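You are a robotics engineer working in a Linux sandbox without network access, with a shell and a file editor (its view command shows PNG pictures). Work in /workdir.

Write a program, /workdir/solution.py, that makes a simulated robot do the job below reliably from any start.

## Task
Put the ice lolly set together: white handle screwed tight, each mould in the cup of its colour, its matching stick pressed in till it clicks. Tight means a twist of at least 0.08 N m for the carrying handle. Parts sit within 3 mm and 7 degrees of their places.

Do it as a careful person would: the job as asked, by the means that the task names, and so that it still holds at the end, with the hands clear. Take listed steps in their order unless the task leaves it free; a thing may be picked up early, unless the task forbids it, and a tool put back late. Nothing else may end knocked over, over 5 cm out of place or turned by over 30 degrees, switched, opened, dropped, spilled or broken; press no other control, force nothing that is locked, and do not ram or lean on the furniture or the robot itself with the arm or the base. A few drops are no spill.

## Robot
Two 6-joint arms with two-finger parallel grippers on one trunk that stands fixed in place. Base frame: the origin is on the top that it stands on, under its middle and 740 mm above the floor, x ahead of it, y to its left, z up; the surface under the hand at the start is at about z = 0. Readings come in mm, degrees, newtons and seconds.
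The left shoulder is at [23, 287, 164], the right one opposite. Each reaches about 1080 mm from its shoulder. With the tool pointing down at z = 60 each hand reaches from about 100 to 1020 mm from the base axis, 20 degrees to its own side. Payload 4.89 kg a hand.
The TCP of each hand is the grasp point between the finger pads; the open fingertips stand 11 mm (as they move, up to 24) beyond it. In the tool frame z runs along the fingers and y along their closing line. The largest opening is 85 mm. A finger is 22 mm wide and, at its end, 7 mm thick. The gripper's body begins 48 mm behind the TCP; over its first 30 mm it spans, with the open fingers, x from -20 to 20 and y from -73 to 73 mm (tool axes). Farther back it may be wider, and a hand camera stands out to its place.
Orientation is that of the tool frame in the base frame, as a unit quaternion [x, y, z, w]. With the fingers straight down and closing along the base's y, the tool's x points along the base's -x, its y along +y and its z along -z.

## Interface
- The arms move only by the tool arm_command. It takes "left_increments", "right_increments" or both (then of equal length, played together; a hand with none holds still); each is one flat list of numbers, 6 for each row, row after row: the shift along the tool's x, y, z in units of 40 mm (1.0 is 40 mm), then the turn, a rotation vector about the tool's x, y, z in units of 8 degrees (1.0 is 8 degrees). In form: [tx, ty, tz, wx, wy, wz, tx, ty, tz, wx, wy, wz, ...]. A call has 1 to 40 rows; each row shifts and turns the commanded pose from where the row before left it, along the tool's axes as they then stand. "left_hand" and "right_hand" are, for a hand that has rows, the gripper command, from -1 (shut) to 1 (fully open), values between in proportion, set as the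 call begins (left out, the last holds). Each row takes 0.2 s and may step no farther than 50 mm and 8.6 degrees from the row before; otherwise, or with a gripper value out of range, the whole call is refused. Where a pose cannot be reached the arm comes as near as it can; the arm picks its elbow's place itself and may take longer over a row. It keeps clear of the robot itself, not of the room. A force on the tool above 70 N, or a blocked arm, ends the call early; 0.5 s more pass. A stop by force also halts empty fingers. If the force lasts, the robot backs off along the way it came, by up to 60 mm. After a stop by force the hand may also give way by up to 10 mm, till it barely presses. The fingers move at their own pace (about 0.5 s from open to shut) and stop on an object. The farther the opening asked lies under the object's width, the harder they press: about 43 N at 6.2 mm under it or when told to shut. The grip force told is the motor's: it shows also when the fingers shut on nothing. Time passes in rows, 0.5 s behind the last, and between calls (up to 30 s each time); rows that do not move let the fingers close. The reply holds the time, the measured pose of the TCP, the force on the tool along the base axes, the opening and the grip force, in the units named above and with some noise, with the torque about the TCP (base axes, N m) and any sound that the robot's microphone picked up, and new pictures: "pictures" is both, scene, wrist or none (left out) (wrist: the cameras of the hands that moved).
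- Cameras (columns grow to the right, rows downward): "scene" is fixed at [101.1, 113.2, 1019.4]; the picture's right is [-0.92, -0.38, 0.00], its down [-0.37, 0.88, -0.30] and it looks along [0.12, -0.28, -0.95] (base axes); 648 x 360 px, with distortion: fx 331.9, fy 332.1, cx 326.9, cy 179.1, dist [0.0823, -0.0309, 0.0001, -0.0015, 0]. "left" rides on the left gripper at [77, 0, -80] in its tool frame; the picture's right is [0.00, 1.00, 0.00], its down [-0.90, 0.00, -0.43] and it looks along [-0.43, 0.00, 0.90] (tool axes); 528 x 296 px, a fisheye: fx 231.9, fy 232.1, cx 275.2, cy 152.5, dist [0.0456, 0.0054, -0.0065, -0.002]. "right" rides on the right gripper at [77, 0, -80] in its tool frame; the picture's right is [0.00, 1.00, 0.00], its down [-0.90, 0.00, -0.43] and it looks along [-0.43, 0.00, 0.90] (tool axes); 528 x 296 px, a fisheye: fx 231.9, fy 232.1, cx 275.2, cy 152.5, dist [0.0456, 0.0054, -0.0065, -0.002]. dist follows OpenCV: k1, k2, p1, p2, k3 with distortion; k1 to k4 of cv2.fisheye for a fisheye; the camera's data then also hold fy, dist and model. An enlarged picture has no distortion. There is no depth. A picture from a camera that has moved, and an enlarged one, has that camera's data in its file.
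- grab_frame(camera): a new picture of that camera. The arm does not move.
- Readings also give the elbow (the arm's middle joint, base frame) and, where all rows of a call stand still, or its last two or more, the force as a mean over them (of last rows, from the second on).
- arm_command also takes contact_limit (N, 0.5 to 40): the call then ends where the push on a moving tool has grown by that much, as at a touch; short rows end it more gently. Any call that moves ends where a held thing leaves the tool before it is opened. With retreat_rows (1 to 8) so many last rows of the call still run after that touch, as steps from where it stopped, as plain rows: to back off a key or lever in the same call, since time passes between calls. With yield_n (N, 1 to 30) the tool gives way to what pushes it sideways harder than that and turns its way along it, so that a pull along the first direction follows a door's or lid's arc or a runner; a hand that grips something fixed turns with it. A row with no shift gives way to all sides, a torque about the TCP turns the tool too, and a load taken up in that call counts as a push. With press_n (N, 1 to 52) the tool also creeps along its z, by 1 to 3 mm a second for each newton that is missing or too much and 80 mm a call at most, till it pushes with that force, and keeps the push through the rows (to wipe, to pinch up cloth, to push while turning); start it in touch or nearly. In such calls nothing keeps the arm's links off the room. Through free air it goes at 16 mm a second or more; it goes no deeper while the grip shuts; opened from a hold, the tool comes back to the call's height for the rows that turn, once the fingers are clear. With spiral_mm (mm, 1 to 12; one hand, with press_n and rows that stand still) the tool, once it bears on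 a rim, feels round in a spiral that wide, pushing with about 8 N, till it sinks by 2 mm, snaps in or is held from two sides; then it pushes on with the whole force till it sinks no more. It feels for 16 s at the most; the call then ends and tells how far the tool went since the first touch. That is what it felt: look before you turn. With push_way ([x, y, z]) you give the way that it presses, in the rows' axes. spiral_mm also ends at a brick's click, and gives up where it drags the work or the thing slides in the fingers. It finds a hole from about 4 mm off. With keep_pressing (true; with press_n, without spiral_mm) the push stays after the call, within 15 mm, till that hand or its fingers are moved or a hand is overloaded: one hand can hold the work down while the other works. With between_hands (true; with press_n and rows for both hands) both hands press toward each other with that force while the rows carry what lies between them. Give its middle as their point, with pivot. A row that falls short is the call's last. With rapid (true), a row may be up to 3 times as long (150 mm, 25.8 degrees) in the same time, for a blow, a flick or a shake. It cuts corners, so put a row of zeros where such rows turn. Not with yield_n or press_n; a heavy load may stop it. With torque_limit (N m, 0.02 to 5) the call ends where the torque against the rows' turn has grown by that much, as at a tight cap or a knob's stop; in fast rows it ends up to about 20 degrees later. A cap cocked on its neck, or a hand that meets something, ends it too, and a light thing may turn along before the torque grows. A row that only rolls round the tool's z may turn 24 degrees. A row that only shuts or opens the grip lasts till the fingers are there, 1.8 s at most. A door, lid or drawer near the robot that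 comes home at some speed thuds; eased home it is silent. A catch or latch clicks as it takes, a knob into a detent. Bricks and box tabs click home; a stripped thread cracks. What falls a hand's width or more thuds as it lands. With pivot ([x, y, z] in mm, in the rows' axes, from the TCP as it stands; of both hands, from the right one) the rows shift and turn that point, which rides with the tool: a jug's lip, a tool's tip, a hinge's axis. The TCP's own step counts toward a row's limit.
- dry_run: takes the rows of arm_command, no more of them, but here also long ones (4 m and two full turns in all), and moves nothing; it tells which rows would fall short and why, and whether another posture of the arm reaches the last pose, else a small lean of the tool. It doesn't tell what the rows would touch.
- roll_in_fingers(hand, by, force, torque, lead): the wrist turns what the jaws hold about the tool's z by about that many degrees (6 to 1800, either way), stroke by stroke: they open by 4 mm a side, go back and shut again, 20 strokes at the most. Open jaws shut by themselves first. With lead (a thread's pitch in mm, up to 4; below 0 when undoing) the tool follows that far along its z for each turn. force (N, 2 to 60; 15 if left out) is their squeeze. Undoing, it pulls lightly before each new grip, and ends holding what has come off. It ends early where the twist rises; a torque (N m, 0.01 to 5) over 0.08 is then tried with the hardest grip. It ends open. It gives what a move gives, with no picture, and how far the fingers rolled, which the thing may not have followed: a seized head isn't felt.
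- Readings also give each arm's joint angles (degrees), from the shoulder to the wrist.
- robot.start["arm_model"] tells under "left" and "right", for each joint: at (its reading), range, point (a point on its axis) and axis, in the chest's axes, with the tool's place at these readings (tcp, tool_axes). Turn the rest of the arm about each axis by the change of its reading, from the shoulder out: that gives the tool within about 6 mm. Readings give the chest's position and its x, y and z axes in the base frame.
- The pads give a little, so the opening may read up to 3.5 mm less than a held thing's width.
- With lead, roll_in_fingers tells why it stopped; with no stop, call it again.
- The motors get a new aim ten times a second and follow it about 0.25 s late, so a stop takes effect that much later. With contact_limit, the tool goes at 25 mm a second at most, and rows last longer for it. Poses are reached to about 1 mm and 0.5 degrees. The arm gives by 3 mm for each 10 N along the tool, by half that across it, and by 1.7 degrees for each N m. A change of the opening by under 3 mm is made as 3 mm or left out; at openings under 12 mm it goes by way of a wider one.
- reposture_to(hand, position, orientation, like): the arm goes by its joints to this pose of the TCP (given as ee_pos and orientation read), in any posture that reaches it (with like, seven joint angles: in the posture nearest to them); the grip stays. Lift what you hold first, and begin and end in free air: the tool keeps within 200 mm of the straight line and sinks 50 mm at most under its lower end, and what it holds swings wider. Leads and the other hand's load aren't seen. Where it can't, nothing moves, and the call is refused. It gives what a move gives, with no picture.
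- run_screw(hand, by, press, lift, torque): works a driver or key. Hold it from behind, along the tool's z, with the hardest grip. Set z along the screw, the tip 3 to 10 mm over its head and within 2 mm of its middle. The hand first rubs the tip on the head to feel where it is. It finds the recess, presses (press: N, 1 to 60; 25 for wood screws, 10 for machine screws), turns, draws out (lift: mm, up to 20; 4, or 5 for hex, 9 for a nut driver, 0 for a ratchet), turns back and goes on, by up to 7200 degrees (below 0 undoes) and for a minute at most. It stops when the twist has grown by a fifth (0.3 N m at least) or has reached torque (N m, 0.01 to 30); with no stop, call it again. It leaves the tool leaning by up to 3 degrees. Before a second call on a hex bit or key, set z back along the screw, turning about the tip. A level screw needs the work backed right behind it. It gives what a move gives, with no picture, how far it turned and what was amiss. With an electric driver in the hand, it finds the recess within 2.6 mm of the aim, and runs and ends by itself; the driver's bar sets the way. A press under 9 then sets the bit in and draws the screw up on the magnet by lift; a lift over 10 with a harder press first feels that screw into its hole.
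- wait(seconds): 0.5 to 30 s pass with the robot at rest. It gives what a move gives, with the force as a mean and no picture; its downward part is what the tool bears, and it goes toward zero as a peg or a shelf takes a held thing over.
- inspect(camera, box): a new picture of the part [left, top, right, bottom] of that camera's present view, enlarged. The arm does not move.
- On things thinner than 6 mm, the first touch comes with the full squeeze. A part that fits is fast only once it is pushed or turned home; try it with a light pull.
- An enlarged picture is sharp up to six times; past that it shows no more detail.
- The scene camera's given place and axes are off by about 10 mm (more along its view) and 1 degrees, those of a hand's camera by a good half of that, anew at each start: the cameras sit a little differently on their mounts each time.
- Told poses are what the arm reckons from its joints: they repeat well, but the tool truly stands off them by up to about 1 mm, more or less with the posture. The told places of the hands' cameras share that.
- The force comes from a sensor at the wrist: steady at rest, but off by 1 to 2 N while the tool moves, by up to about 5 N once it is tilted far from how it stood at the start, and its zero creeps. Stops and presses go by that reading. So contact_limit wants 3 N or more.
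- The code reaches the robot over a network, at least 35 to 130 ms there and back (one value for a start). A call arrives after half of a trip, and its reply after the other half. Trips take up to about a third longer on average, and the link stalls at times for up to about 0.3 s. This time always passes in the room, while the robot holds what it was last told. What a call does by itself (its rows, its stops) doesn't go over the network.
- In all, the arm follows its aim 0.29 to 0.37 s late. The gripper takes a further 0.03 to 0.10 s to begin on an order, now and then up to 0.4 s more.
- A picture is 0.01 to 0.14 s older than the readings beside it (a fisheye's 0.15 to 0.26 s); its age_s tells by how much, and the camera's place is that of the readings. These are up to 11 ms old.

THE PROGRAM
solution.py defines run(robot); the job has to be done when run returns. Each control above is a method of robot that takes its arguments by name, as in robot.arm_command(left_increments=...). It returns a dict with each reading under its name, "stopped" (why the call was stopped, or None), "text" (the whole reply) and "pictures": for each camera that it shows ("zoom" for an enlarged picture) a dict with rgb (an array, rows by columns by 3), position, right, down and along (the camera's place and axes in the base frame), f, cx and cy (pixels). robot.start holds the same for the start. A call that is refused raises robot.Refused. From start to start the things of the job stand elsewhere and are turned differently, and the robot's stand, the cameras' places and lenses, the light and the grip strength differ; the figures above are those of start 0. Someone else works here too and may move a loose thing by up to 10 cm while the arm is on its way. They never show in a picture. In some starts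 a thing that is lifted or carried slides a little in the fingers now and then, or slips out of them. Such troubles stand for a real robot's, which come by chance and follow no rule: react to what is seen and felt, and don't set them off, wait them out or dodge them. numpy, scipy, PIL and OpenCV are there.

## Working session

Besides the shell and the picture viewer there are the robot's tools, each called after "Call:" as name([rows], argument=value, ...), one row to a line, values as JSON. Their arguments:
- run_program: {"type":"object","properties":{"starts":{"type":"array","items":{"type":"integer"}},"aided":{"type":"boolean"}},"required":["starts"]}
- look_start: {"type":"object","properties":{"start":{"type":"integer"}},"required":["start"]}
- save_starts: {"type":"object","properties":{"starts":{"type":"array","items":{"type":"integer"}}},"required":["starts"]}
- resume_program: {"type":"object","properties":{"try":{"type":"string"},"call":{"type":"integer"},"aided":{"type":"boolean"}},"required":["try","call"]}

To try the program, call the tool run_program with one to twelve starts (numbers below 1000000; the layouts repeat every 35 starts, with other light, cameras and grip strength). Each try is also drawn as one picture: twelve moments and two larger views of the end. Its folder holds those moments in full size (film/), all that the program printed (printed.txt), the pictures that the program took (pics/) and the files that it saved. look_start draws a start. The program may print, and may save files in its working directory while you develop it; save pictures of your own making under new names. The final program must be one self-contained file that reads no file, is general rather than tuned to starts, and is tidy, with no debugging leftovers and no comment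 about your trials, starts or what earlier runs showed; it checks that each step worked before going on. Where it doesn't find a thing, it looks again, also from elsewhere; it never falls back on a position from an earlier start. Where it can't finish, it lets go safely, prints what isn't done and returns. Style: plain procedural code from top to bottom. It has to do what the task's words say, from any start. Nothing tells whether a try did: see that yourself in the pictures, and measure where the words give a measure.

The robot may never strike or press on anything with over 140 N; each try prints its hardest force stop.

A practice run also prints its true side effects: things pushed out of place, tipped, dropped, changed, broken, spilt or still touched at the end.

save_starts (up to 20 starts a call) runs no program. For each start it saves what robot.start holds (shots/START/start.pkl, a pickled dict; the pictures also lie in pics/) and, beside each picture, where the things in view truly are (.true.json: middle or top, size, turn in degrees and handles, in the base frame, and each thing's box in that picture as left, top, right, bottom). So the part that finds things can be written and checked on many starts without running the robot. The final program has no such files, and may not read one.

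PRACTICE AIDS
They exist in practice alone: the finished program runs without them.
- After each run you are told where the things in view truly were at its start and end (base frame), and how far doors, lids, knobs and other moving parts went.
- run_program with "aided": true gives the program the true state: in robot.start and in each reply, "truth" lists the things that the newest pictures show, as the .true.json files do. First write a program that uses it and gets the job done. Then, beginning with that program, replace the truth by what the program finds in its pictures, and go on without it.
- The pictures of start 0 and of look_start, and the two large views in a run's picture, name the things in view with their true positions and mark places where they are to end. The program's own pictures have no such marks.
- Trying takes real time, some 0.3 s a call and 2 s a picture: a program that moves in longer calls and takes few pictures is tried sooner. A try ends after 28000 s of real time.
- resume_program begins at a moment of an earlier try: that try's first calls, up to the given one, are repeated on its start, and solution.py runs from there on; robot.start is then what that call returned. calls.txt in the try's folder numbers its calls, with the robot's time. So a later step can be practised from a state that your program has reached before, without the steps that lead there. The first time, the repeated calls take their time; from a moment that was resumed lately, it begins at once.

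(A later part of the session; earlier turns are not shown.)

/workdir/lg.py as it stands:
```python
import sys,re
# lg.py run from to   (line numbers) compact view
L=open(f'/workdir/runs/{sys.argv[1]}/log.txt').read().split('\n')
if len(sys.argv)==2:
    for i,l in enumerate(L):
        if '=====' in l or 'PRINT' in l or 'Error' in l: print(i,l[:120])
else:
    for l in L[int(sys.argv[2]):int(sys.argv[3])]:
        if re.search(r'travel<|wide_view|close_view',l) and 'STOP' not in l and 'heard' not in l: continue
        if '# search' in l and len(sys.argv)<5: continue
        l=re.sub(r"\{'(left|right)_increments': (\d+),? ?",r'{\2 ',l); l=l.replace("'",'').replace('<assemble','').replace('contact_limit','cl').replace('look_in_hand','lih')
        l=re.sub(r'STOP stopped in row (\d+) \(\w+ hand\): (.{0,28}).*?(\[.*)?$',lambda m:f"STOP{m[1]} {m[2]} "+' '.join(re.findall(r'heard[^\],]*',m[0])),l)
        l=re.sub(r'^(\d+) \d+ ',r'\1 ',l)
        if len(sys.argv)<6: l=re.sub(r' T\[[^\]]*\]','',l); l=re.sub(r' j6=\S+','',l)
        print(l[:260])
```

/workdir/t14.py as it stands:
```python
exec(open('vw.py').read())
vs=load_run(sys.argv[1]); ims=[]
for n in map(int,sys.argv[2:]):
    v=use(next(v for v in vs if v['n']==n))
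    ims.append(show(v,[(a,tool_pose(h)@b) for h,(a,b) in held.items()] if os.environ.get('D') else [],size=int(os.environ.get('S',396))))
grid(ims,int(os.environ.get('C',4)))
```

Call:
run_program(starts=[155,159,142,153,162,147,152,160,141,140,156,146], aided=true)

```text
start 155: the program ran to its end; ended at 956 s after 484 calls; force stops 0; side effects: none; picture: runs/018_start155/film.png
truly, at the start (base frame, mm): lolly stand middle [300.0, 15.0, 19.0], turned -90.0 degrees; yellow lolly mould middle [142.0, 10.0, 41.0], turned -44.0 degrees; green lolly mould middle [460.0, 66.0, 41.0], turned -32.0 degrees; orange lolly mould middle [270.0, 204.0, 41.0], turned -43.0 degrees; pink lolly mould middle [307.0, 341.0, 41.0], turned 19.0 degrees; blue lolly mould middle [85.0, 188.0, 41.0], turned 41.0 degrees; purple lolly mould middle [398.0, 151.0, 41.0], turned -45.0 degrees; carrying handle middle [457.0, -85.0, 16.0], turned -139.0 degrees; yellow lolly stick middle [123.0, -135.0, 24.0], turned 164.0 degrees; green lolly stick middle [119.0, -246.0, 24.0], turned 145.0 degrees; orange lolly stick middle [287.0, -157.0, 57.0], turned -89.0 degrees; pink lolly stick middle [457.0, -277.0, 24.0], turned -167.0 degrees; blue lolly stick middle [328.0, -330.0, 23.0], turned 180.0 degrees; purple lolly stick middle [209.0, -343.0, 24.0], turned -71.0 degrees; leaflet middle [615.0, 26.0, 133.0], turned -90.0 degrees; stick holder middle [287.0, -193.0, 31.0], turned -89.0 degrees
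truly, at the end (base frame, mm): lolly stand middle [296.0, 16.0, 19.0], turned -117.0 degrees; yellow lolly mould middle [269.0, -37.0, 49.0], turned -44.0 degrees; green lolly mould middle [328.0, -35.0, 49.0], turned -53.0 degrees; orange lolly mould middle [355.0, 18.0, 49.0], turned -28.0 degrees; pink lolly mould middle [324.0, 69.0, 49.0], turned 60.0 degrees; blue lolly mould middle [263.0, 67.0, 49.0], turned -141.0 degrees; purple lolly mould middle [236.0, 14.0, 49.0], turned 144.0 degrees; carrying handle middle [296.0, 16.0, 86.0], turned 3.0 degrees; yellow lolly stick middle [269.0, -37.0, 85.0], turned 62.0 degrees; green lolly stick middle [328.0, -35.0, 85.0], turned -118.0 degrees; orange lolly stick middle [355.0, 18.0, 85.0], turned -110.0 degrees; pink lolly stick middle [324.0, 69.0, 85.0], turned 62.0 degrees; blue lolly stick middle [263.0, 67.0, 85.0], turned 62.0 degrees; purple lolly stick middle [236.0, 14.0, 85.0], turned 62.0 degrees; small lemon half middle [350.0, 410.0, 18.0], turned -90.0 degrees; stick holder middle [287.0, -193.0, 31.0], turned -89.0 degrees
yellow mould: the stand has moved
green stick: the left hand did not arrive (stopped in row 9 (left hand): the held thing left the tool; the commanded pose is now the measured one)
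The set is put together.
calls 484 t 956.3 real 1367

start 159: the program ran to its end; ended at 759 s after 404 calls; force stops 0; side effects: none; picture: runs/018_start159/film.png
truly, at the start (base frame, mm): lolly stand middle [329.0, -6.0, 19.0], turned -162.0 degrees; yellow lolly mould middle [398.0, 249.0, 41.0], turned -115.0 degrees; green lolly mould middle [14.0, 185.0, 41.0], turned -109.0 degrees; orange lolly mould middle [162.0, 204.0, 41.0], turned 147.0 degrees; pink lolly mould middle [160.0, 104.0, 41.0], turned 136.0 degrees; blue lolly mould middle [375.0, 166.0, 41.0], turned 6.0 degrees; purple lolly mould middle [236.0, 208.0, 41.0], turned 53.0 degrees; carrying handle middle [326.0, 293.0, 16.0], turned 102.0 degrees; yellow lolly stick middle [332.0, -164.0, 57.0], turned -90.0 degrees; green lolly stick middle [433.0, -236.0, 24.0], turned 87.0 degrees; orange lolly stick middle [115.0, -189.0, 24.0], turned 39.0 degrees; pink lolly stick middle [332.0, -236.0, 57.0], turned -90.0 degrees; blue lolly stick middle [225.0, -350.0, 23.0], turned -128.0 degrees; purple lolly stick middle [138.0, -55.0, 23.0], turned 13.0 degrees; leaflet middle [561.0, 23.0, 133.0], turned -89.0 degrees; stick holder middle [260.0, -200.0, 31.0], turned -90.0 degrees
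truly, at the end (base frame, mm): lolly stand middle [330.0, -5.0, 19.0], turned -164.0 degrees; yellow lolly mould middle [272.0, -22.0, 49.0], turned 175.0 degrees; green lolly mould middle [315.0, -64.0, 49.0], turned -42.0 degrees; orange lolly mould middle [373.0, -47.0, 49.0], turned -120.0 degrees; pink lolly mould middle [388.0, 12.0, 49.0], turned -50.0 degrees; blue lolly mould middle [345.0, 53.0, 49.0], turned -143.0 degrees; purple lolly mould middle [287.0, 36.0, 49.0], turned -50.0 degrees; carrying handle middle [330.0, -5.0, 86.0], turned 1.0 degrees; yellow lolly stick middle [272.0, -22.0, 85.0], turned -164.0 degrees; green lolly stick middle [315.0, -64.0, 85.0], turned -164.0 degrees; orange lolly stick middle [373.0, -47.0, 85.0], turned -164.0 degrees; pink lolly stick middle [388.0, 12.0, 85.0], turned 16.0 degrees; blue lolly stick middle [345.0, 53.0, 85.0], turned -164.0 degrees; purple lolly stick middle [287.0, 36.0, 85.0], turned 16.0 degrees; small lemon half middle [300.0, 410.0, 18.0], turned -90.0 degrees; stick holder middle [260.0, -200.0, 31.0], turned -90.0 degrees
The set is put together.
calls 404 t 759.2 real 1043

start 142: the program ran to its end; ended at 1010 s after 506 calls; force stops 0; side effects: none; picture: runs/018_start142/film.png
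truly, at the start (base frame, mm): lolly stand middle [240.0, 0.0, 19.0], turned -97.0 degrees; yellow lolly mould middle [168.0, 181.0, 41.0], turned -137.0 degrees; green lolly mould middle [367.0, 307.0, 41.0], turned 135.0 degrees; orange lolly mould middle [95.0, 74.0, 41.0], turned -55.0 degrees; pink lolly mould middle [251.0, 240.0, 41.0], turned -88.0 degrees; blue lolly mould middle [182.0, 301.0, 41.0], turned 122.0 degrees; purple lolly mould middle [386.0, 189.0, 41.0], turned 67.0 degrees; carrying handle middle [303.0, 176.0, 16.0], turned 34.0 degrees; yellow lolly stick middle [332.0, -164.0, 57.0], turned -90.0 degrees; green lolly stick middle [231.0, -328.0, 24.0], turned -77.0 degrees; orange lolly stick middle [328.0, -318.0, 24.0], turned 99.0 degrees; pink lolly stick middle [420.0, -176.0, 21.0], turned 108.0 degrees; blue lolly stick middle [84.0, -207.0, 23.0], turned 80.0 degrees; purple lolly stick middle [418.0, -29.0, 23.0], turned 105.0 degrees; leaflet middle [559.0, 15.0, 133.0], turned -90.0 degrees; stick holder middle [260.0, -200.0, 31.0], turned -90.0 degrees
truly, at the end (base frame, mm): lolly stand middle [239.0, -2.0, 19.0], turned -98.0 degrees; yellow lolly mould middle [231.0, -61.0, 49.0], turned 119.0 degrees; green lolly mould middle [287.0, -39.0, 49.0], turned 53.0 degrees; orange lolly mould middle [295.0, 20.0, 49.0], turned 3.0 degrees; pink lolly mould middle [248.0, 58.0, 49.0], turned -28.0 degrees; blue lolly mould middle [191.0, 36.0, 49.0], turned -34.0 degrees; purple lolly mould middle [183.0, -24.0, 49.0], turned -114.0 degrees; carrying handle middle [239.0, -2.0, 86.0], turned 161.0 degrees; yellow lolly stick middle [231.0, -61.0, 85.0], turned -98.0 degrees; green lolly stick middle [287.0, -39.0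, 85.0], turned 81.0 degrees; orange lolly stick middle [295.0, 20.0, 85.0], turned 81.0 degrees; pink lolly stick middle [248.0, 58.0, 85.0], turned 81.0 degrees; blue lolly stick middle [191.0, 36.0, 85.0], turned 82.0 degrees; purple lolly stick middle [183.0, -24.0, 85.0], turned -98.0 degrees; small lemon half middle [300.0, 410.0, 18.0], turned -90.0 degrees; stick holder middle [260.0, -200.0, 31.0], turned -90.0 degrees
purple mould: the purple mould has left the left hand
yellow stick: the right hand missed the yellow stick
pink stick: the pink stick has left the right hand
The set is put together.
calls 506 t 1009.5 real 1346

start 153: the program ran to its end; ended at 1219 s after 566 calls; force stops 0; side effects: none; picture: runs/018_start153/film.png
truly, at the start (base frame, mm): lolly stand middle [190.0, 8.0, 19.0], turned 82.0 degrees; yellow lolly mould middle [142.0, 192.0, 41.0], turned 23.0 degrees; green lolly mould middle [354.0, -87.0, 41.0], turned -102.0 degrees; orange lolly mould middle [370.0, 170.0, 41.0], turned -172.0 degrees; pink lolly mould middle [216.0, 214.0, 41.0], turned -148.0 degrees; blue lolly mould middle [312.0, 201.0, 41.0], turned 6.0 degrees; purple lolly mould middle [348.0, 278.0, 41.0], turned -23.0 degrees; carrying handle middle [153.0, 297.0, 16.0], turned 0.0 degrees; yellow lolly stick middle [446.0, 118.0, 24.0], turned -105.0 degrees; green lolly stick middle [143.0, -159.0, 24.0], turned 97.0 degrees; orange lolly stick middle [212.0, -315.0, 23.0], turned 46.0 degrees; pink lolly stick middle [476.0, -116.0, 23.0], turned -40.0 degrees; blue lolly stick middle [416.0, 14.0, 24.0], turned -147.0 degrees; purple lolly stick middle [462.0, -226.0, 23.0], turned -115.0 degrees; leaflet middle [609.0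, 15.0, 133.0], turned -90.0 degrees; stick holder middle [310.0, -200.0, 31.0], turned -90.0 degrees
truly, at the end (base frame, mm): lolly stand middle [191.0, 7.0, 19.0], turned 82.0 degrees; yellow lolly mould middle [200.0, 66.0, 49.0], turned -17.0 degrees; green lolly mould middle [143.0, 45.0, 49.0], turned 86.0 degrees; orange lolly mould middle [136.0, -15.0, 49.0], turned -73.0 degrees; pink lolly mould middle [182.0, -52.0, 49.0], turned 15.0 degrees; blue lolly mould middle [238.0, -30.0, 49.0], turned -152.0 degrees; purple lolly mould middle [247.0, 29.0, 49.0], turned -147.0 degrees; carrying handle middle [100.0, 295.0, 15.0], turned 87.0 degrees; yellow lolly stick middle [200.0, 66.0, 85.0], turned -98.0 degrees; green lolly stick middle [143.0, 45.0, 85.0], turned -99.0 degrees; orange lolly stick middle [136.0, -15.0, 85.0], turned -99.0 degrees; pink lolly stick middle [182.0, -52.0, 85.0], turned -98.0 degrees; blue lolly stick middle [238.0, -30.0, 85.0], turned 81.0 degrees; purple lolly stick middle [247.0, 29.0, 85.0], turned 81.0 degrees; stick holder middle [310.0, -200.0, 31.0], turned -90.0 degrees; small lemon half middle [350.0, 410.0, 18.0], turned -90.0 degrees
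white handle: the white handle is not where it was
white handle: the left hand missed the white handle
white handle: the left hand missed the white handle
white handle: the left hand missed the white handle
white handle: the left hand missed the white handle
white handle: no way to take hold of the white handle
yellow stick: the yellow stick has left the left hand
Not done: white handle
calls 566 t 1218.5 real 1521

start 162: the program ran to its end; ended at 846 s after 421 calls; force stops 0; side effects: none; picture: runs/018_start162/film.png
truly, at the start (base frame, mm): lolly stand middle [294.0, -39.0, 19.0], turned -88.0 degrees; yellow lolly mould middle [428.0, 4.0, 41.0], turned 38.0 degrees; green lolly mould middle [136.0, -112.0, 41.0], turned -65.0 degrees; orange lolly mould middle [167.0, 83.0, 41.0], turned 87.0 degrees; pink lolly mould middle [284.0, 173.0, 41.0], turned 136.0 degrees; blue lolly mould middle [411.0, 102.0, 41.0], turned -128.0 degrees; purple lolly mould middle [455.0, -142.0, 41.0], turned -29.0 degrees; carrying handle middle [418.0, -73.0, 16.0], turned -144.0 degrees; yellow lolly stick middle [147.0, -204.0, 24.0], turned 32.0 degrees; green lolly stick middle [238.0, -286.0, 57.0], turned -90.0 degrees; orange lolly stick middle [386.0, -394.0, 24.0], turned -106.0 degrees; pink lolly stick middle [450.0, -232.0, 24.0], turned 131.0 degrees; blue lolly stick middle [158.0, -281.0, 24.0], turned 22.0 degrees; purple lolly stick middle [171.0, -9.0, 24.0], turned 32.0 degrees; leaflet middle [609.0, -35.0, 133.0], turned -90.0 degrees; stick holder middle [310.0, -250.0, 31.0], turned -90.0 degrees
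truly, at the end (base frame, mm): lolly stand middle [293.0, -41.0, 19.0], turned -107.0 degrees; yellow lolly mould middle [275.0, -99.0, 49.0], turned -50.0 degrees; green lolly mould middle [334.0, -86.0, 49.0], turned 82.0 degrees; orange lolly mould middle [352.0, -28.0, 49.0], turned 175.0 degrees; pink lolly mould middle [311.0, 15.0, 49.0], turned -95.0 degrees; blue lolly mould middle [253.0, 2.0, 49.0], turned 69.0 degrees; purple lolly mould middle [234.0, -54.0, 49.0], turned -155.0 degrees; carrying handle middle [293.0, -41.0, 86.0], turned 6.0 degrees; yellow lolly stick middle [275.0, -99.0, 85.0], turned 73.0 degrees; green lolly stick middle [334.0, -86.0, 85.0], turned -106.0 degrees; orange lolly stick middle [352.0, -28.0, 85.0], turned 74.0 degrees; pink lolly stick middle [311.0, 15.0, 85.0], turned -107.0 degrees; blue lolly stick middle [253.0, 2.0, 85.0], turned 72.0 degrees; purple lolly stick middle [234.0, -54.0, 85.0], turned 73.0 degrees; stick holder middle [311.0, -250.0, 31.0], turned -90.0 degrees; small lemon half middle [350.0, 360.0, 18.0], turned -90.0 degrees
The set is put together.
calls 421 t 846.4 real 1151

start 147: the program ran to its end; ended at 937 s after 462 calls; force stops 0; side effects: none; picture: runs/018_start147/film.png
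truly, at the start (base frame, mm): lolly stand middle [301.0, -48.0, 19.0], turned -88.0 degrees; yellow lolly mould middle [344.0, 203.0, 41.0], turned 72.0 degrees; green lolly mould middle [155.0, 107.0, 41.0], turned -105.0 degrees; orange lolly mould middle [372.0, 267.0, 41.0], turned 91.0 degrees; pink lolly mould middle [336.0, 86.0, 41.0], turned -93.0 degrees; blue lolly mould middle [96.0, 14.0, 41.0], turned -133.0 degrees; purple lolly mould middle [83.0, 122.0, 41.0], turned 5.0 degrees; carrying handle middle [464.0, 75.0, 16.0], turned 72.0 degrees; yellow lolly stick middle [228.0, -376.0, 24.0], turned -111.0 degrees; green lolly stick middle [238.0, -286.0, 57.0], turned -90.0 degrees; orange lolly stick middle [167.0, -155.0, 24.0], turned -93.0 degrees; pink lolly stick middle [312.0, -361.0, 24.0], turned 78.0 degrees; blue lolly stick middle [459.0, -195.0, 24.0], turned 146.0 degrees; purple lolly stick middle [130.0, -258.0, 24.0], turned -157.0 degrees; leaflet middle [613.0, -52.0, 133.0], turned -90.0 degrees; small lemon half middle [350.0, 360.0, 18.0], turned -90.0 degrees
truly, at the end (base frame, mm): lolly stand middle [300.0, -47.0, 19.0], turned -117.0 degrees; yellow lolly mould middle [273.0, -101.0, 49.0], turned -165.0 degrees; green lolly mould middle [332.0, -97.0, 49.0], turned 118.0 degrees; orange lolly mould middle [360.0, -44.0, 49.0], turned -47.0 degrees; pink lolly mould middle [328.0, 6.0, 49.0], turned -143.0 degrees; blue lolly mould middle [267.0, 3.0, 49.0], turned -38.0 degrees; purple lolly mould middle [241.0, -50.0, 49.0], turned 87.0 degrees; carrying handle middle [300.0, -47.0, 86.0], turned 65.0 degrees; yellow lolly stick middle [273.0, -101.0, 85.0], turned 62.0 degrees; green lolly stick middle [332.0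, -97.0, 85.0], turned 63.0 degrees; orange lolly stick middle [360.0, -44.0, 85.0], turned 64.0 degrees; pink lolly stick middle [328.0, 6.0, 85.0], turned 63.0 degrees; blue lolly stick middle [267.0, 3.0, 85.0], turned -117.0 degrees; purple lolly stick middle [241.0, -50.0, 85.0], turned -117.0 degrees; stick holder middle [310.0, -244.0, 31.0], turned -90.0 degrees; small lemon half middle [350.0, 360.0, 18.0], turned -90.0 degrees
yellow mould: the stand has moved
The set is put together.
calls 462 t 936.6 real 1295

start 152: the program ran to its end; ended at 931 s after 456 calls; force stops 0; side effects: none; picture: runs/018_start152/film.png
truly, at the start (base frame, mm): lolly stand middle [232.0, -6.0, 19.0], turned -89.0 degrees; yellow lolly mould middle [249.0, 311.0, 41.0], turned 64.0 degrees; green lolly mould middle [278.0, 154.0, 41.0], turned -35.0 degrees; orange lolly mould middle [80.0, 195.0, 41.0], turned 45.0 degrees; pink lolly mould middle [346.0, 200.0, 41.0], turned 125.0 degrees; blue lolly mould middle [182.0, 224.0, 41.0], turned -23.0 degrees; purple lolly mould middle [427.0, 290.0, 41.0], turned 6.0 degrees; carrying handle middle [383.0, -58.0, 16.0], turned -89.0 degrees; yellow lolly stick middle [70.0, -187.0, 24.0], turned -135.0 degrees; green lolly stick middle [404.0, -276.0, 24.0], turned -165.0 degrees; orange lolly stick middle [91.0, -263.0, 24.0], turned 120.0 degrees; pink lolly stick middle [271.0, -342.0, 24.0], turned -61.0 degrees; blue lolly stick middle [185.0, -327.0, 23.0], turned -148.0 degrees; purple lolly stick middle [188.0, -164.0, 57.0], turned -90.0 degrees; leaflet middle [553.0, -32.0, 133.0], turned -88.0 degrees; stick holder middle [260.0, -200.0, 31.0], turned -90.0 degrees
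truly, at the end (base frame, mm): lolly stand middle [229.0, -5.0, 19.0], turned -106.0 degrees; yellow lolly mould middle [213.0, -62.0, 49.0], turned -145.0 degrees; green lolly mould middle [271.0, -48.0, 49.0], turned -133.0 degrees; orange lolly mould middle [288.0, 10.0, 49.0], turned 36.0 degrees; pink lolly mould middle [245.0, 53.0, 49.0], turned 140.0 degrees; blue lolly mould middle [188.0, 38.0, 49.0], turned 56.0 degrees; purple lolly mould middle [171.0, -20.0, 49.0], turned -1.0 degrees; carrying handle middle [229.0, -5.0, 86.0], turned 158.0 degrees; yellow lolly stick middle [213.0, -62.0, 85.0], turned -106.0 degrees; green lolly stick middle [271.0, -48.0, 85.0], turned 74.0 degrees; orange lolly stick middle [288.0, 10.0, 85.0], turned 75.0 degrees; pink lolly stick middle [245.0, 53.0, 85.0], turned -106.0 degrees; blue lolly stick middle [188.0, 38.0, 85.0], turned -106.0 degrees; purple lolly stick middle [171.0, -20.0, 85.0], turned 89.0 degrees; small lemon half middle [300.0, 410.0, 18.0], turned -90.0 degrees; stick holder middle [260.0, -200.0, 31.0], turned -90.0 degrees
orange stick: the orange stick has to be taken anew
The set is put together.
calls 456 t 931.4 real 1269

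start 160: the program ran to its end; ended at 1550 s after 666 calls; force stops 0; side effects: none; picture: runs/018_start160/film.png
truly, at the start (base frame, mm): lolly stand middle [300.0, 15.0, 19.0], turned -90.0 degrees; yellow lolly mould middle [246.0, 147.0, 41.0], turned 85.0 degrees; green lolly mould middle [337.0, 179.0, 41.0], turned -72.0 degrees; orange lolly mould middle [436.0, 227.0, 41.0], turned 119.0 degrees; pink lolly mould middle [220.0, 302.0, 41.0], turned -164.0 degrees; blue lolly mould middle [161.0, 182.0, 41.0], turned -171.0 degrees; purple lolly mould middle [314.0, 247.0, 41.0], turned 63.0 degrees; carrying handle middle [437.0, 5.0, 16.0], turned -145.0 degrees; yellow lolly stick middle [307.0, -337.0, 24.0], turned -147.0 degrees; green lolly stick middle [135.0, -213.0, 24.0], turned -98.0 degrees; orange lolly stick middle [455.0, -244.0, 24.0], turned 130.0 degrees; pink lolly stick middle [478.0, -157.0, 24.0], turned -38.0 degrees; blue lolly stick middle [192.0, -314.0, 24.0], turned 125.0 degrees; purple lolly stick middle [176.0, -5.0, 24.0], turned 90.0 degrees; leaflet middle [610.0, 21.0, 133.0], turned -89.0 degrees; small lemon half middle [350.0, 410.0, 18.0], turned -90.0 degrees
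truly, at the end (base frame, mm): lolly stand middle [300.0, 16.0, 19.0], turned -119.0 degrees; yellow lolly mould middle [270.0, -37.0, 49.0], turned -76.0 degrees; green lolly mould middle [331.0, -37.0, 49.0], turned -148.0 degrees; orange lolly mould middle [360.0, 16.0, 49.0], turned 62.0 degrees; pink lolly mould middle [330.0, 68.0, 49.0], turned -49.0 degrees; blue lolly mould middle [269.0, 67.0, 49.0], turned -80.0 degrees; purple lolly mould middle [240.0, 15.0, 49.0], turned -170.0 degrees; carrying handle middle [300.0, 16.0, 86.0], turned -1.0 degrees; yellow lolly stick middle [270.0, -37.0, 85.0], turned -119.0 degrees; green lolly stick middle [331.0, -37.0, 85.0], turned 60.0 degrees; orange lolly stick middle [534.0, 389.0, 24.0], turned -166.0 degrees; pink lolly stick middle [330.0, 68.0, 85.0], turned -119.0 degrees; blue lolly stick middle [269.0, 67.0, 85.0], turned -119.0 degrees; purple lolly stick middle [240.0, 15.0, 85.0], turned -119.0 degrees; stick holder middle [314.0, -198.0, 31.0], turned -89.0 degrees; small lemon half middle [350.0, 410.0, 18.0], turned -90.0 degrees
white handle: the right hand did not arrive (stopped in row 19 (right hand): the held thing left the tool; the commanded pose is now the measured one)
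yellow mould: the stand has moved
yellow stick: the yellow stick has left the right hand
orange stick: the left hand did not arrive (stopped in row 19 (left hand): the held thing left the tool; the commanded pose is now the measured one)
pink stick: the left hand did not arrive (stopped in row 5 (left hand): the held thing left the tool; the commanded pose is now the measured one)
orange stick: the orange stick is not where it was
orange stick: no way to take hold of the orange stick
orange stick: no way to take hold of the orange stick
orange stick: no way to take hold of the orange stick
orange stick: no way to take hold of the orange stick
Not done: orange stick
calls 666 t 1549.5 real 2000

start 141: the program ran to its end; ended at 820 s after 418 calls; force stops 0; side effects: none; picture: runs/018_start141/film.png
truly, at the start (base frame, mm): lolly stand middle [308.0, -11.0, 19.0], turned -89.0 degrees; yellow lolly mould middle [224.0, 141.0, 41.0], turned 49.0 degrees; green lolly mould middle [482.0, 306.0, 41.0], turned 98.0 degrees; orange lolly mould middle [326.0, 298.0, 41.0], turned 159.0 degrees; pink lolly mould middle [317.0, 129.0, 41.0], turned 123.0 degrees; blue lolly mould middle [351.0, 224.0, 41.0], turned -103.0 degrees; purple lolly mould middle [131.0, 200.0, 41.0], turned -159.0 degrees; carrying handle middle [455.0, 180.0, 16.0], turned -121.0 degrees; yellow lolly stick middle [456.0, -9.0, 24.0], turned -101.0 degrees; green lolly stick middle [146.0, -245.0, 24.0], turned 140.0 degrees; orange lolly stick middle [450.0, -207.0, 23.0], turned -132.0 degrees; pink lolly stick middle [137.0, -157.0, 24.0], turned -170.0 degrees; blue lolly stick middle [139.0, -11.0, 23.0], turned -120.0 degrees; purple lolly stick middle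 [238.0, -164.0, 57.0], turned -90.0 degrees; leaflet middle [617.0, 23.0, 133.0], turned -91.0 degrees; stick holder middle [310.0, -200.0, 31.0], turned -90.0 degrees
truly, at the end (base frame, mm): lolly stand middle [306.0, -13.0, 19.0], turned -111.0 degrees; yellow lolly mould middle [285.0, -70.0, 49.0], turned -128.0 degrees; green lolly mould middle [344.0, -61.0, 49.0], turned 141.0 degrees; orange lolly mould middle [366.0, -5.0, 49.0], turned 65.0 degrees; pink lolly mould middle [328.0, 42.0, 49.0], turned 130.0 degrees; blue lolly mould middle [268.0, 33.0, 49.0], turned -53.0 degrees; purple lolly mould middle [247.0, -23.0, 49.0], turned -47.0 degrees; carrying handle middle [306.0, -13.0, 86.0], turned 140.0 degrees; yellow lolly stick middle [285.0, -70.0, 85.0], turned 69.0 degrees; green lolly stick middle [344.0, -61.0, 85.0], turned 69.0 degrees; orange lolly stick middle [366.0, -5.0, 85.0], turned 69.0 degrees; pink lolly stick middle [328.0, 42.0, 85.0], turned -112.0 degrees; blue lolly stick middle [268.0, 33.0, 85.0], turned -111.0 degrees; purple lolly stick middle [247.0, -23.0, 85.0], turned 68.0 degrees; stick holder middle [310.0, -200.0, 31.0], turned -90.0 degrees; small lemon half middle [350.0, 410.0, 18.0], turned -90.0 degrees
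The set is put together.
calls 418 t 820.0 real 1137

start 140: the program ran to its end; ended at 1077 s after 481 calls; force stops 0; side effects: none; picture: runs/018_start140/film.png
truly, at the start (base frame, mm): lolly stand middle [277.0, -111.0, 19.0], turned -87.0 degrees; yellow lolly mould middle [343.0, 61.0, 41.0], turned -66.0 degrees; green lolly mould middle [125.0, -188.0, 41.0], turned -98.0 degrees; orange lolly mould middle [303.0, 170.0, 41.0], turned 74.0 degrees; pink lolly mould middle [148.0, 122.0, 41.0], turned 82.0 degrees; blue lolly mould middle [140.0, -70.0, 41.0], turned -138.0 degrees; purple lolly mould middle [484.0, 144.0, 41.0], turned -77.0 degrees; carrying handle middle [440.0, 30.0, 16.0], turned 50.0 degrees; yellow lolly stick middle [474.0, -272.0, 24.0], turned 23.0 degrees; green lolly stick middle [147.0, -256.0, 24.0], turned 178.0 degrees; orange lolly stick middle [399.0, -465.0, 24.0], turned 100.0 degrees; pink lolly stick middle [246.0, -461.0, 24.0], turned 168.0 degrees; blue lolly stick middle [466.0, -128.0, 24.0], turned -102.0 degrees; purple lolly stick middle [486.0, -368.0, 24.0], turned 2.0 degrees; leaflet middle [613.0, -135.0, 133.0], turned -90.0 degrees; leaflet middle [608.0, 525.0, 133.0], turned -90.0 degrees
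truly, at the end (base frame, mm): lolly stand middle [277.0, -111.0, 19.0], turned -116.0 degrees; yellow lolly mould middle [251.0, -165.0, 49.0], turned -73.0 degrees; green lolly mould middle [311.0, -162.0, 49.0], turned 170.0 degrees; orange lolly mould middle [337.0, -107.0, 49.0], turned -161.0 degrees; pink lolly mould middle [302.0, -57.0, 49.0], turned -58.0 degrees; blue lolly mould middle [243.0, -62.0, 49.0], turned -50.0 degrees; purple lolly mould middle [217.0, -116.0, 49.0], turned -133.0 degrees; carrying handle middle [277.0, -111.0, 86.0], turned -88.0 degrees; yellow lolly stick middle [251.0, -165.0, 85.0], turned -116.0 degrees; green lolly stick middle [311.0, -162.0, 85.0], turned 63.0 degrees; orange lolly stick middle [337.0, -107.0, 85.0], turned 64.0 degrees; pink lolly stick middle [302.0, -57.0, 85.0], turned -116.0 degrees; blue lolly stick middle [243.0, -62.0, 85.0], turned -116.0 degrees; purple lolly stick middle [217.0, -116.0, 85.0], turned -115.0 degrees; stick holder middle [314.0, -350.0, 31.0], turned -90.0 degrees; pulp strainer middle [405.0, 375.0, 15.0], turned -90.0 degrees
yellow mould: the stand has moved
survey: the left hand did not arrive (stopped in row 6 (left hand): the held thing left the tool; the commanded pose is now the measured one)
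The set is put together.
calls 481 t 1077.4 real 1477

start 156: the program ran to its end; ended at 919 s after 471 calls; force stops 0; side effects: il holder tipped; picture: runs/018_start156/film.png
truly, at the start (base frame, mm): lolly stand middle [260.0, -37.0, 19.0], turned -167.0 degrees; yellow lolly mould middle [282.0, 150.0, 41.0], turned 142.0 degrees; green lolly mould middle [460.0, 121.0, 41.0], turned 163.0 degrees; orange lolly mould middle [487.0, 227.0, 41.0], turned -90.0 degrees; pink lolly mould middle [250.0, 252.0, 41.0], turned 84.0 degrees; blue lolly mould middle [352.0, 288.0, 41.0], turned 92.0 degrees; purple lolly mould middle [35.0, 199.0, 41.0], turned 129.0 degrees; carrying handle middle [357.0, 163.0, 16.0], turned -90.0 degrees; yellow lolly stick middle [387.0, -240.0, 57.0], turned -90.0 degrees; green lolly stick middle [243.0, -311.0, 57.0], turned -90.0 degrees; orange lolly stick middle [163.0, -272.0, 24.0], turned -66.0 degrees; pink lolly stick middle [464.0, -354.0, 23.0], turned -154.0 degrees; blue lolly stick middle [448.0, -80.0, 24.0], turned 59.0 degrees; purple lolly stick middle [315.0, -360.0, 23.0], turned 123.0 degrees; leaflet middle [598.0, -56.0, 133.0], turned -90.0 degrees; small lemon half middle [350.0, 360.0, 18.0], turned -90.0 degrees
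truly, at the end (base frame, mm): lolly stand middle [261.0, -36.0, 19.0], turned -177.0 degrees; yellow lolly mould middle [202.0, -40.0, 49.0], turned -95.0 degrees; green lolly mould middle [234.0, -89.0, 49.0], turned 0.0 degrees; orange lolly mould middle [294.0, -87.0, 49.0], turned 140.0 degrees; pink lolly mould middle [321.0, -33.0, 49.0], turned 21.0 degrees; blue lolly mould middle [288.0, 17.0, 49.0], turned 66.0 degrees; purple lolly mould middle [229.0, 14.0, 49.0], turned -143.0 degrees; carrying handle middle [261.0, -36.0, 86.0], turned -69.0 degrees; yellow lolly stick middle [202.0, -40.0, 85.0], turned 3.0 degrees; green lolly stick middle [234.0, -89.0, 85.0], turned 3.0 degrees; orange lolly stick middle [294.0, -87.0, 85.0], turned 3.0 degrees; pink lolly stick middle [321.0, -33.0, 85.0], turned 4.0 degrees; blue lolly stick middle [288.0, 17.0, 85.0], turned -179.0 degrees; purple lolly stick middle [229.0, 14.0, 85.0], turned -177.0 degrees; small lemon half middle [350.0, 360.0, 18.0], turned -90.0 degrees; small cone middle [260.0, 410.0, 19.0], turned -90.0 degrees
purple stick: the purple stick has to be taken anew
The set is put together.
calls 471 t 919.0 real 1255

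start 146: the program ran to its end; ended at 923 s after 450 calls; force stops 0; side effects: none; picture: runs/018_start146/film.png
truly, at the start (base frame, mm): lolly stand middle [300.0, 15.0, 19.0], turned -90.0 degrees; yellow lolly mould middle [433.0, 273.0, 41.0], turned 180.0 degrees; green lolly mould middle [428.0, 23.0, 41.0], turned 177.0 degrees; orange lolly mould middle [249.0, 357.0, 41.0], turned 103.0 degrees; pink lolly mould middle [243.0, 157.0, 41.0], turned -161.0 degrees; blue lolly mould middle [170.0, 103.0, 41.0], turned 24.0 degrees; purple lolly mould middle [335.0, 217.0, 41.0], turned -67.0 degrees; carrying handle middle [437.0, 109.0, 16.0], turned 33.0 degrees; yellow lolly stick middle [364.0, -154.0, 57.0], turned -96.0 degrees; green lolly stick middle [342.0, -290.0, 24.0], turned 121.0 degrees; orange lolly stick middle [229.0, -324.0, 23.0], turned 61.0 degrees; pink lolly stick middle [357.0, -226.0, 57.0], turned -96.0 degrees; blue lolly stick middle [167.0, -38.0, 23.0], turned -120.0 degrees; purple lolly stick middle [118.0, -210.0, 24.0], turned -155.0 degrees; leaflet middle [609.0, 675.0, 133.0], turned -90.0 degrees; leaflet middle [609.0, 15.0, 133.0], turned -90.0 degrees
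truly, at the end (base frame, mm): lolly stand middle [300.0, 15.0, 19.0], turned -96.0 degrees; yellow lolly mould middle [293.0, -44.0, 49.0], turned 65.0 degrees; green lolly mould middle [349.0, -21.0, 49.0], turned -168.0 degrees; orange lolly mould middle [355.0, 39.0, 49.0], turned 165.0 degrees; pink lolly mould middle [306.0, 75.0, 49.0], turned -21.0 degrees; blue lolly mould middle [251.0, 51.0, 49.0], turned -123.0 degrees; purple lolly mould middle [244.0, -9.0, 49.0], turned 140.0 degrees; carrying handle middle [300.0, 15.0, 86.0], turned -125.0 degrees; yellow lolly stick middle [293.0, -44.0, 85.0], turned -97.0 degrees; green lolly stick middle [349.0, -21.0, 85.0], turned 83.0 degrees; orange lolly stick middle [355.0, 39.0, 85.0], turned -97.0 degrees; pink lolly stick middle [306.0, 75.0, 85.0], turned 84.0 degrees; blue lolly stick middle [251.0, 51.0, 85.0], turned -97.0 degrees; purple lolly stick middle [244.0, -9.0, 85.0], turned -97.0 degrees; small lemon half middle [350.0, 410.0, 18.0], turned -90.0 degrees; stick holder middle [288.0, -181.0, 31.0], turned -96.0 degrees
pink stick: the right hand did not arrive (stopped in row 21 (right hand): the held thing left the tool; the commanded pose is now the measured one)
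The set is put together.
calls 450 t 922.7 real 1211
```

```bash
cd /workdir
python3 sm.py 018 | cut -c1-150 | grep -v "PRINT\|^ *[0-9]* *white handle:\|stick: \|mould: "
```

```text
018_start140 637
    108 stand moved [0.4, -0.2] 6.9 support 0.61 err [-0.1, 0.4] yaw 34.6
    135 travel<tour<look_round STOP stopped in row 6 (left hand): the held thing left the tool; the commanded pose is now the measured one ['heard: th
    136 survey: the left hand did not arrive (stopped in row 6 (left hand): the held thing left the tool; the commanded pose is now the measured one)
    509 in hand True pink stick [2.5, -0.5, 47.3] moved [1.6, -0.6, 4.5] 0.1 support 0.78 err [-2.7, 0.8, 1.4] tilt 0.2/0.0
    635 The set is put together.
018_start141 551
    108 stand moved [0.6, -0.5] -4.6 support 0.63 err [0.1, 0.4] yaw 14.6
    128 stand moved [1.4, 0.2] -10.1 support 0.53 err [0.2, -1.0] yaw 4.5
    141 spiral l:[283.1, -69.1, 89.2]
    549 The set is put together.
018_start142 695
    163 spiral l:[285.4, -37.2, 86.3]
    264 slide<lift<assemble STOP stopped in row 1 (left hand): the held thing left the tool; the commanded pose is now the measured one ['stopped in
    478 slide<raise_hand<lift STOP stopped in row 5 (right hand): the held thing left the tool; the commanded pose is now the measured one ['stopped i
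    693 The set is put together.
018_start146 596
    410 travel<aim<set_in STOP stopped in row 21 (right hand): the held thing left the tool; the commanded pose is now the measured one ['heard: t
    594 The set is put together.
018_start147 619
    59 in hand True white handle [4.4, 0.4, 23.5] moved [-1.2, 0.4, 8.1] 28.2 support 0.31 err [-1.2, 1.2, 19.7] tilt 78.6/122.0
    67 in hand True white handle [-6.3, 1.1, 39.4] moved [-10.8, 0.7, 15.8] 43.3 support 0.65 err [-1.8, 0.7, 1.3] tilt 107.6/108.0
    123 stand moved [0.2, -1.1] -0.6 support 0.70 err [-2.0, -0.4] yaw 27.9
    187 stand moved [-0.5, 0.4] -3.8 support 0.46 err [-1.5, 0.9] yaw -3.4
    192 spiral l:[271.3, -102.3, 89.6]
    491 in hand True pink stick [1.1, -0.5, 47.8] moved [0.3, -0.6, 4.9] 0.2 support 0.76 err [1.2, 0.1, 1.2] tilt 0.3/0.0
    617 The set is put together.
018_start152 606
    108 stand moved [-0.6, 0.5] -11.9 support 0.65 err [1.0, 1.7] yaw 4.6
    136 spiral l:[212.2, -60.2, 89.2]
    188 stand moved [-1.4, -0.2] 0.2 support 0.61 err [1.9, 3.6] yaw 0.0
    197 stand moved [0.8, -0.4] 0.1 support 0.73 err [1.4, 2.9] yaw 0.1
    216 stand moved [-0.6, -1.0] -0.0 support 0.58 err [0.6, 3.7] yaw 0.1
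    225 stand moved [0.7, -0.1] -0.1 support 0.72 err [0.3, 3.1] yaw -0.0
    273 in hand True purple mould [-1.2, -0.6, 42.3] moved [-1.1, -0.1, -4.6] 0.6 support 0.78 err [0.3, 0.1, -4.3] tilt 0.3/0.0
    604 The set is put together.
018_start153 822
    377 spiral r:[144.4, 46.2, 89.4]
    511 slide<raise_hand<lift STOP stopped in row 5 (left hand): the held thing left the tool; the commanded pose is now the measured one ['stopped in
    820 Not done: white handle
018_start155 656
    108 stand moved [-0.6, -0.3] 1.2 support 0.64 err [0.1, 0.5] yaw 28.8
    172 stand moved [-0.2, -0.1] -3.5 support 0.50 err [-0.7, 0.2] yaw -3.3
    181 spiral r:[269.6, -34.8, 88.4]
    398 travel<aim<set_in STOP stopped in row 9 (left hand): the held thing left the tool; the commanded pose is now the measured one ['heard: thu
    654 The set is put together.
018_start156 617
    42 search purple stick None
    492 in hand False purple stick [26.8, -0.0, 24.0] moved [0.0, 0.0, 0.0] 0.0 support 0.06 err [0.3, 1.1, -0.2] tilt 59.1/55.0
    500 in hand False purple stick [26.8, -0.0, 24.0] moved [0.0, 0.0, 0.0] 0.0 support 0.08 err [-0.1, 0.6, -0.3] tilt 58.9/55.0
    508 in hand False purple stick [26.8, -0.0, 24.0] moved [0.0, 0.0, 0.0] 0.0 support 0.09 err [0.2, 1.6, -0.5] tilt 59.2/56.0
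    615 The set is put together.
018_start159 532
    264 in hand True purple mould [0.6, 0.2, 46.3] moved [-0.3, 0.2, 3.6] 1.0 support 0.82 err [0.3, -0.3, -3.9] tilt 0.9/0.0
    530 The set is put together.
018_start160 943
    55 travel<meet<hand_over STOP stopped in row 19 (right hand): the held thing left the tool; the commanded pose is now the measured one ['stopped 
    158 stand moved [-0.4, 0.9] 3.7 support 0.63 err [0.1, -0.0] yaw 33.7
    384 slide<raise_hand<lift STOP stopped in row 5 (right hand): the held thing left the tool; the commanded pose is now the measured one ['stopped i
    488 travel<aim<set_in STOP stopped in row 19 (left hand): the held thing left the tool; the commanded pose is now the measured one ['heard: th
    519 search orange stick None
    538 search orange stick None
    552 search orange stick None
    578 travel<aim<set_in STOP stopped in row 5 (left hand): the held thing left the tool; the commanded pose is now the measured one ['heard: thu
    941 Not done: orange stick
018_start162 552
    108 stand moved [2.2, 0.0] -7.3 support 0.65 err [-0.3, -1.0] yaw 11.6
    132 stand moved [-0.5, -0.0] -2.7 support 0.52 err [0.9, 0.1] yaw -3.2
    137 spiral r:[276.0, -97.5, 91.2]
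    550 The set is put together.
```

View /workdir/runs/018_start156/film.png

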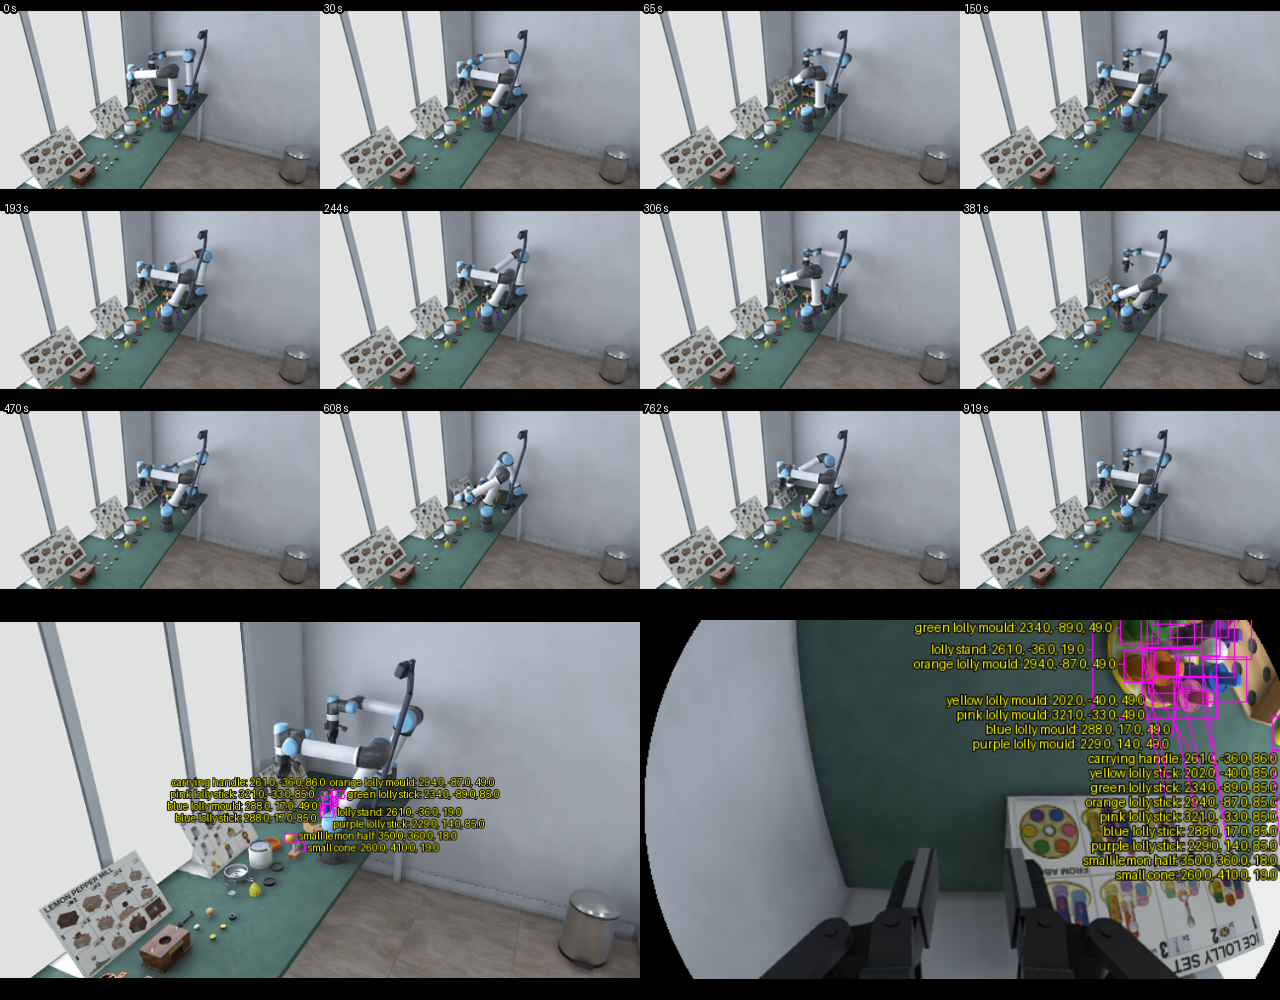

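```bash
cd /workdir; python3 lg.py 018_start156 0 46 s | grep -v "park\|tour" | cut -c1-170 | grep "purple stick\|holder\|====" ; python3 lg.py 018_start156 | tail -5; python3 lg.py 018_start156 476 520 | cut -c1-200; grep -n "zoom\|inspect" runs/018_start156/log.txt | sed -n '58,66p' | cut -c1-80
```

```text
   # fit find_furniture holder moved [0.6, -1.1, -0.0] [0.0, -0.0, -0.3] support 0.92 err [0.6, 0.9, -0.0] tilt 0.0/0.0
   # search purple stick None
434    # =========== assemble blue stick
475    # =========== assemble purple stick
517    # PRINT purple stick: the purple stick has to be taken anew
547    # =========== assemble purple stick
615    # PRINT The set is put together.
369  in_reach<can_fetch<choose_grasp dry_run {22 }   [every row is in reach]
370 703.7 set_opening<pick_up  {3 right_hand: -0.44} r:[401.9, -319.6, 339.6] F[0.4, -0.2, -0.4] w24.0 g0.1  
372 708.9 slide<pick_up  {5 } r:[313.4, -385.1, 87.9] F[0.5, 0.0, 0.7] w24.0 g0.0  
   # fit pick_up purple stick moved [0.1, -0.4, 0.0] [-0.6, -0.2, -0.3] support 0.77 err [-0.4, 0.6, 0.5] tilt 108.4/107.0
374 709.9 slide<pick_up  {1 } r:[313.8, -386.2, 87.2] F[-0.2, 0.2, 0.4] w24.0 g0.1  
375 712.4 slide<pick_up  {9 cl: 4} r:[314.0, -386.2, 47.5] F[0.3, 0.3, 0.5] w24.0 g0.1  
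376 713.9 set_opening<grip<pick_up  {3 right_hand: -1.0} r:[314.0, -386.2, 47.4] F[0.4, 0.3, 0.5] w4.0 g36.6  
377 715.6 slide<raise_hand<lift  {5 } r:[313.5, -386.0, 147.5] F[0.2, 0.5, -1.3] w4.0 g37.2  
378 718.2 set_opening<meet<hand_over  {3 left_hand: -0.11} l:[382.8, 339.5, 338.9] F[0.2, -0.8, -1.1] w37.6 g0.0  
381 725.9 slide<meet<hand_over  {5 } l:[419.5, 70.4, 172.9] F[3.2, 2.5, -0.3] w37.6 g0.1  
   # in hand False purple stick [26.8, -0.0, 24.0] moved [0.0, 0.0, 0.0] 0.0 support 0.06 err [0.3, 1.1, -0.2] tilt 59.1/55.0
383 727.5 slide<back_off<meet  {4 } l:[419.4, 122.4, 203.1] F[3.0, 2.6, -0.6] w37.6 g0.1  
385 732.8 set_opening<meet<hand_over  {3 left_hand: -0.11} l:[381.0, 340.1, 339.6] F[1.4, -0.9, -0.8] w37.6 g0.1  
388 738.2 slide<meet<hand_over  {5 } l:[420.1, 71.3, 172.7] F[2.9, 2.6, 0.1] w37.6 g0.0  
   # in hand False purple stick [26.8, -0.0, 24.0] moved [0.0, 0.0, 0.0] 0.0 support 0.08 err [-0.1, 0.6, -0.3] tilt 58.9/55.0
390 739.9 slide<back_off<meet  {4 } l:[419.8, 123.0, 203.6] F[3.0, 2.1, -0.6] w37.6 g0.1  
392 745.1 set_opening<meet<hand_over  {3 left_hand: -0.11} l:[381.2, 339.6, 340.5] F[0.4, 0.0, -0.8] w37.6 g0.1  
395 750.5 slide<meet<hand_over  {5 } l:[419.6, 70.9, 173.0] F[2.8, 3.5, 0.2] w37.6 g0.1  
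   # in hand False purple stick [26.8, -0.0, 24.0] moved [0.0, 0.0, 0.0] 0.0 support 0.09 err [0.2, 1.6, -0.5] tilt 59.2/56.0
397 752.2 slide<back_off<meet  {4 } l:[419.2, 122.3, 203.3] F[2.7, 2.4, -0.5] w37.6 g0.0  
400 763.2 slide<put_down<meet  {3 } r:[400.1, 120.1, 86.9] F[0.4, 0.2, -0.2] w4.0 g36.9  
401 766.4 slide<put_down<meet  {14 cl: 3} r:[400.3, 120.0, 46.8] F[0.4, 0.6, 1.2] w4.0 g36.5 STOP13 the force on the tool change 
402 767.9 set_opening<let_go<put_down  {3 right_hand: -0.32} r:[400.3, 119.9, 46.7] F[0.3, 0.3, -0.1] w28.8 g0.1  
403 769.1 slide<back_off<put_down  {3 } r:[400.2, 120.2, 86.7] F[0.7, 0.6, -0.3] w28.8 g0.2  
404 770.8 slide<raise_hand<put_down  {5 } r:[400.2, 118.8, 206.7] F[0.4, 0.0, -0.8] w28.8 g0.0  
   # PRINT purple stick: the purple stick has to be taken anew
405 772.4 recover<_run_code wait {seconds: 1} l:[379.6, 339.5, 339.9] F[0.3, 0.0, 0.2] w37.6 g0.0 r:[400.3, 118.9, 206.6] F[0.3, 0.2, -0.9] w28.8 g0.1  
492:382 1015  close_view<meet<hand_over inspect {'camera': 'left', 'box': [207, 
500:389 1033  close_view<meet<hand_over inspect {'camera': 'left', 'box': [206, 
508:396 1051  close_view<meet<hand_over inspect {'camera': 'left', 'box': [207, 
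553:427 1136  close_view<pick_up<assemble inspect {'camera': 'left', 'box': [204
563:436 1165  close_view<meet<hand_over inspect {'camera': 'right', 'box': [213,
571:443 1182  close_view<aim<set_in inspect {'camera': 'right', 'box': [196, 122
575:446 1191  close_view<look_at_stand<look_at_stand inspect {'camera': 'right',
585:453 1206  close_view<look_at_stand<look_at_stand inspect {'camera': 'right',
```

```bash
cd /workdir; S=330 python3 t14.py 018_start156 373 382 389 396; grep -n "search purple stick" runs/018_start156/log.txt; grep "^37[6-9] \|^380 " runs/018_start156/log.txt | cut -c1-220
```

```text
43:   # search purple stick None
59:   # search purple stick ([315.0, -359.0, 23.0], 'support 0.51', 'err [-0.5, 1.0, 0.5] tilt 108.5/107.0')
547:   # search purple stick ([387.0, 96.0, 24.0], 'support 0.79', 'err [0.7, 0.7, -0.5] tilt 108.5/109.0')
376 997 713.9 set_opening<grip<pick_up  {'right_increments': 3, 'right_hand': -1.0} r:[314.0, -386.2, 47.4] F[0.4, 0.3, 0.5] T[-0.05, 0.07, 0.01] w4.0 g36.6 j6=67.3  
377 1000 715.6 slide<raise_hand<lift  {'right_increments': 5} r:[313.5, -386.0, 147.5] F[0.2, 0.5, -1.3] T[-0.11, 0.06, 0.01] w4.0 g37.2 j6=67.4  
378 1004 718.2 set_opening<meet<hand_over  {'left_increments': 3, 'left_hand': -0.11} l:[382.8, 339.5, 338.9] F[0.2, -0.8, -1.1] T[0.12, 0.0, 0.0] w37.6 g0.0 j6=-10.2  
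379 1009 721.6 travel<meet<hand_over  {'right_increments': 13} r:[420.2, -36.4, 126.9] F[-0.4, -2.1, 0.6] T[-0.17, -0.08, -0.12] w4.0 g36.9 j6=105.2  
380 1012 724.2 travel<meet<hand_over  {'left_increments': 9} l:[420.4, 122.6, 202.8] F[2.8, 3.2, -0.2] T[-0.25, 0.25, -0.25] w37.6 g0.0 j6=-13.5  
```

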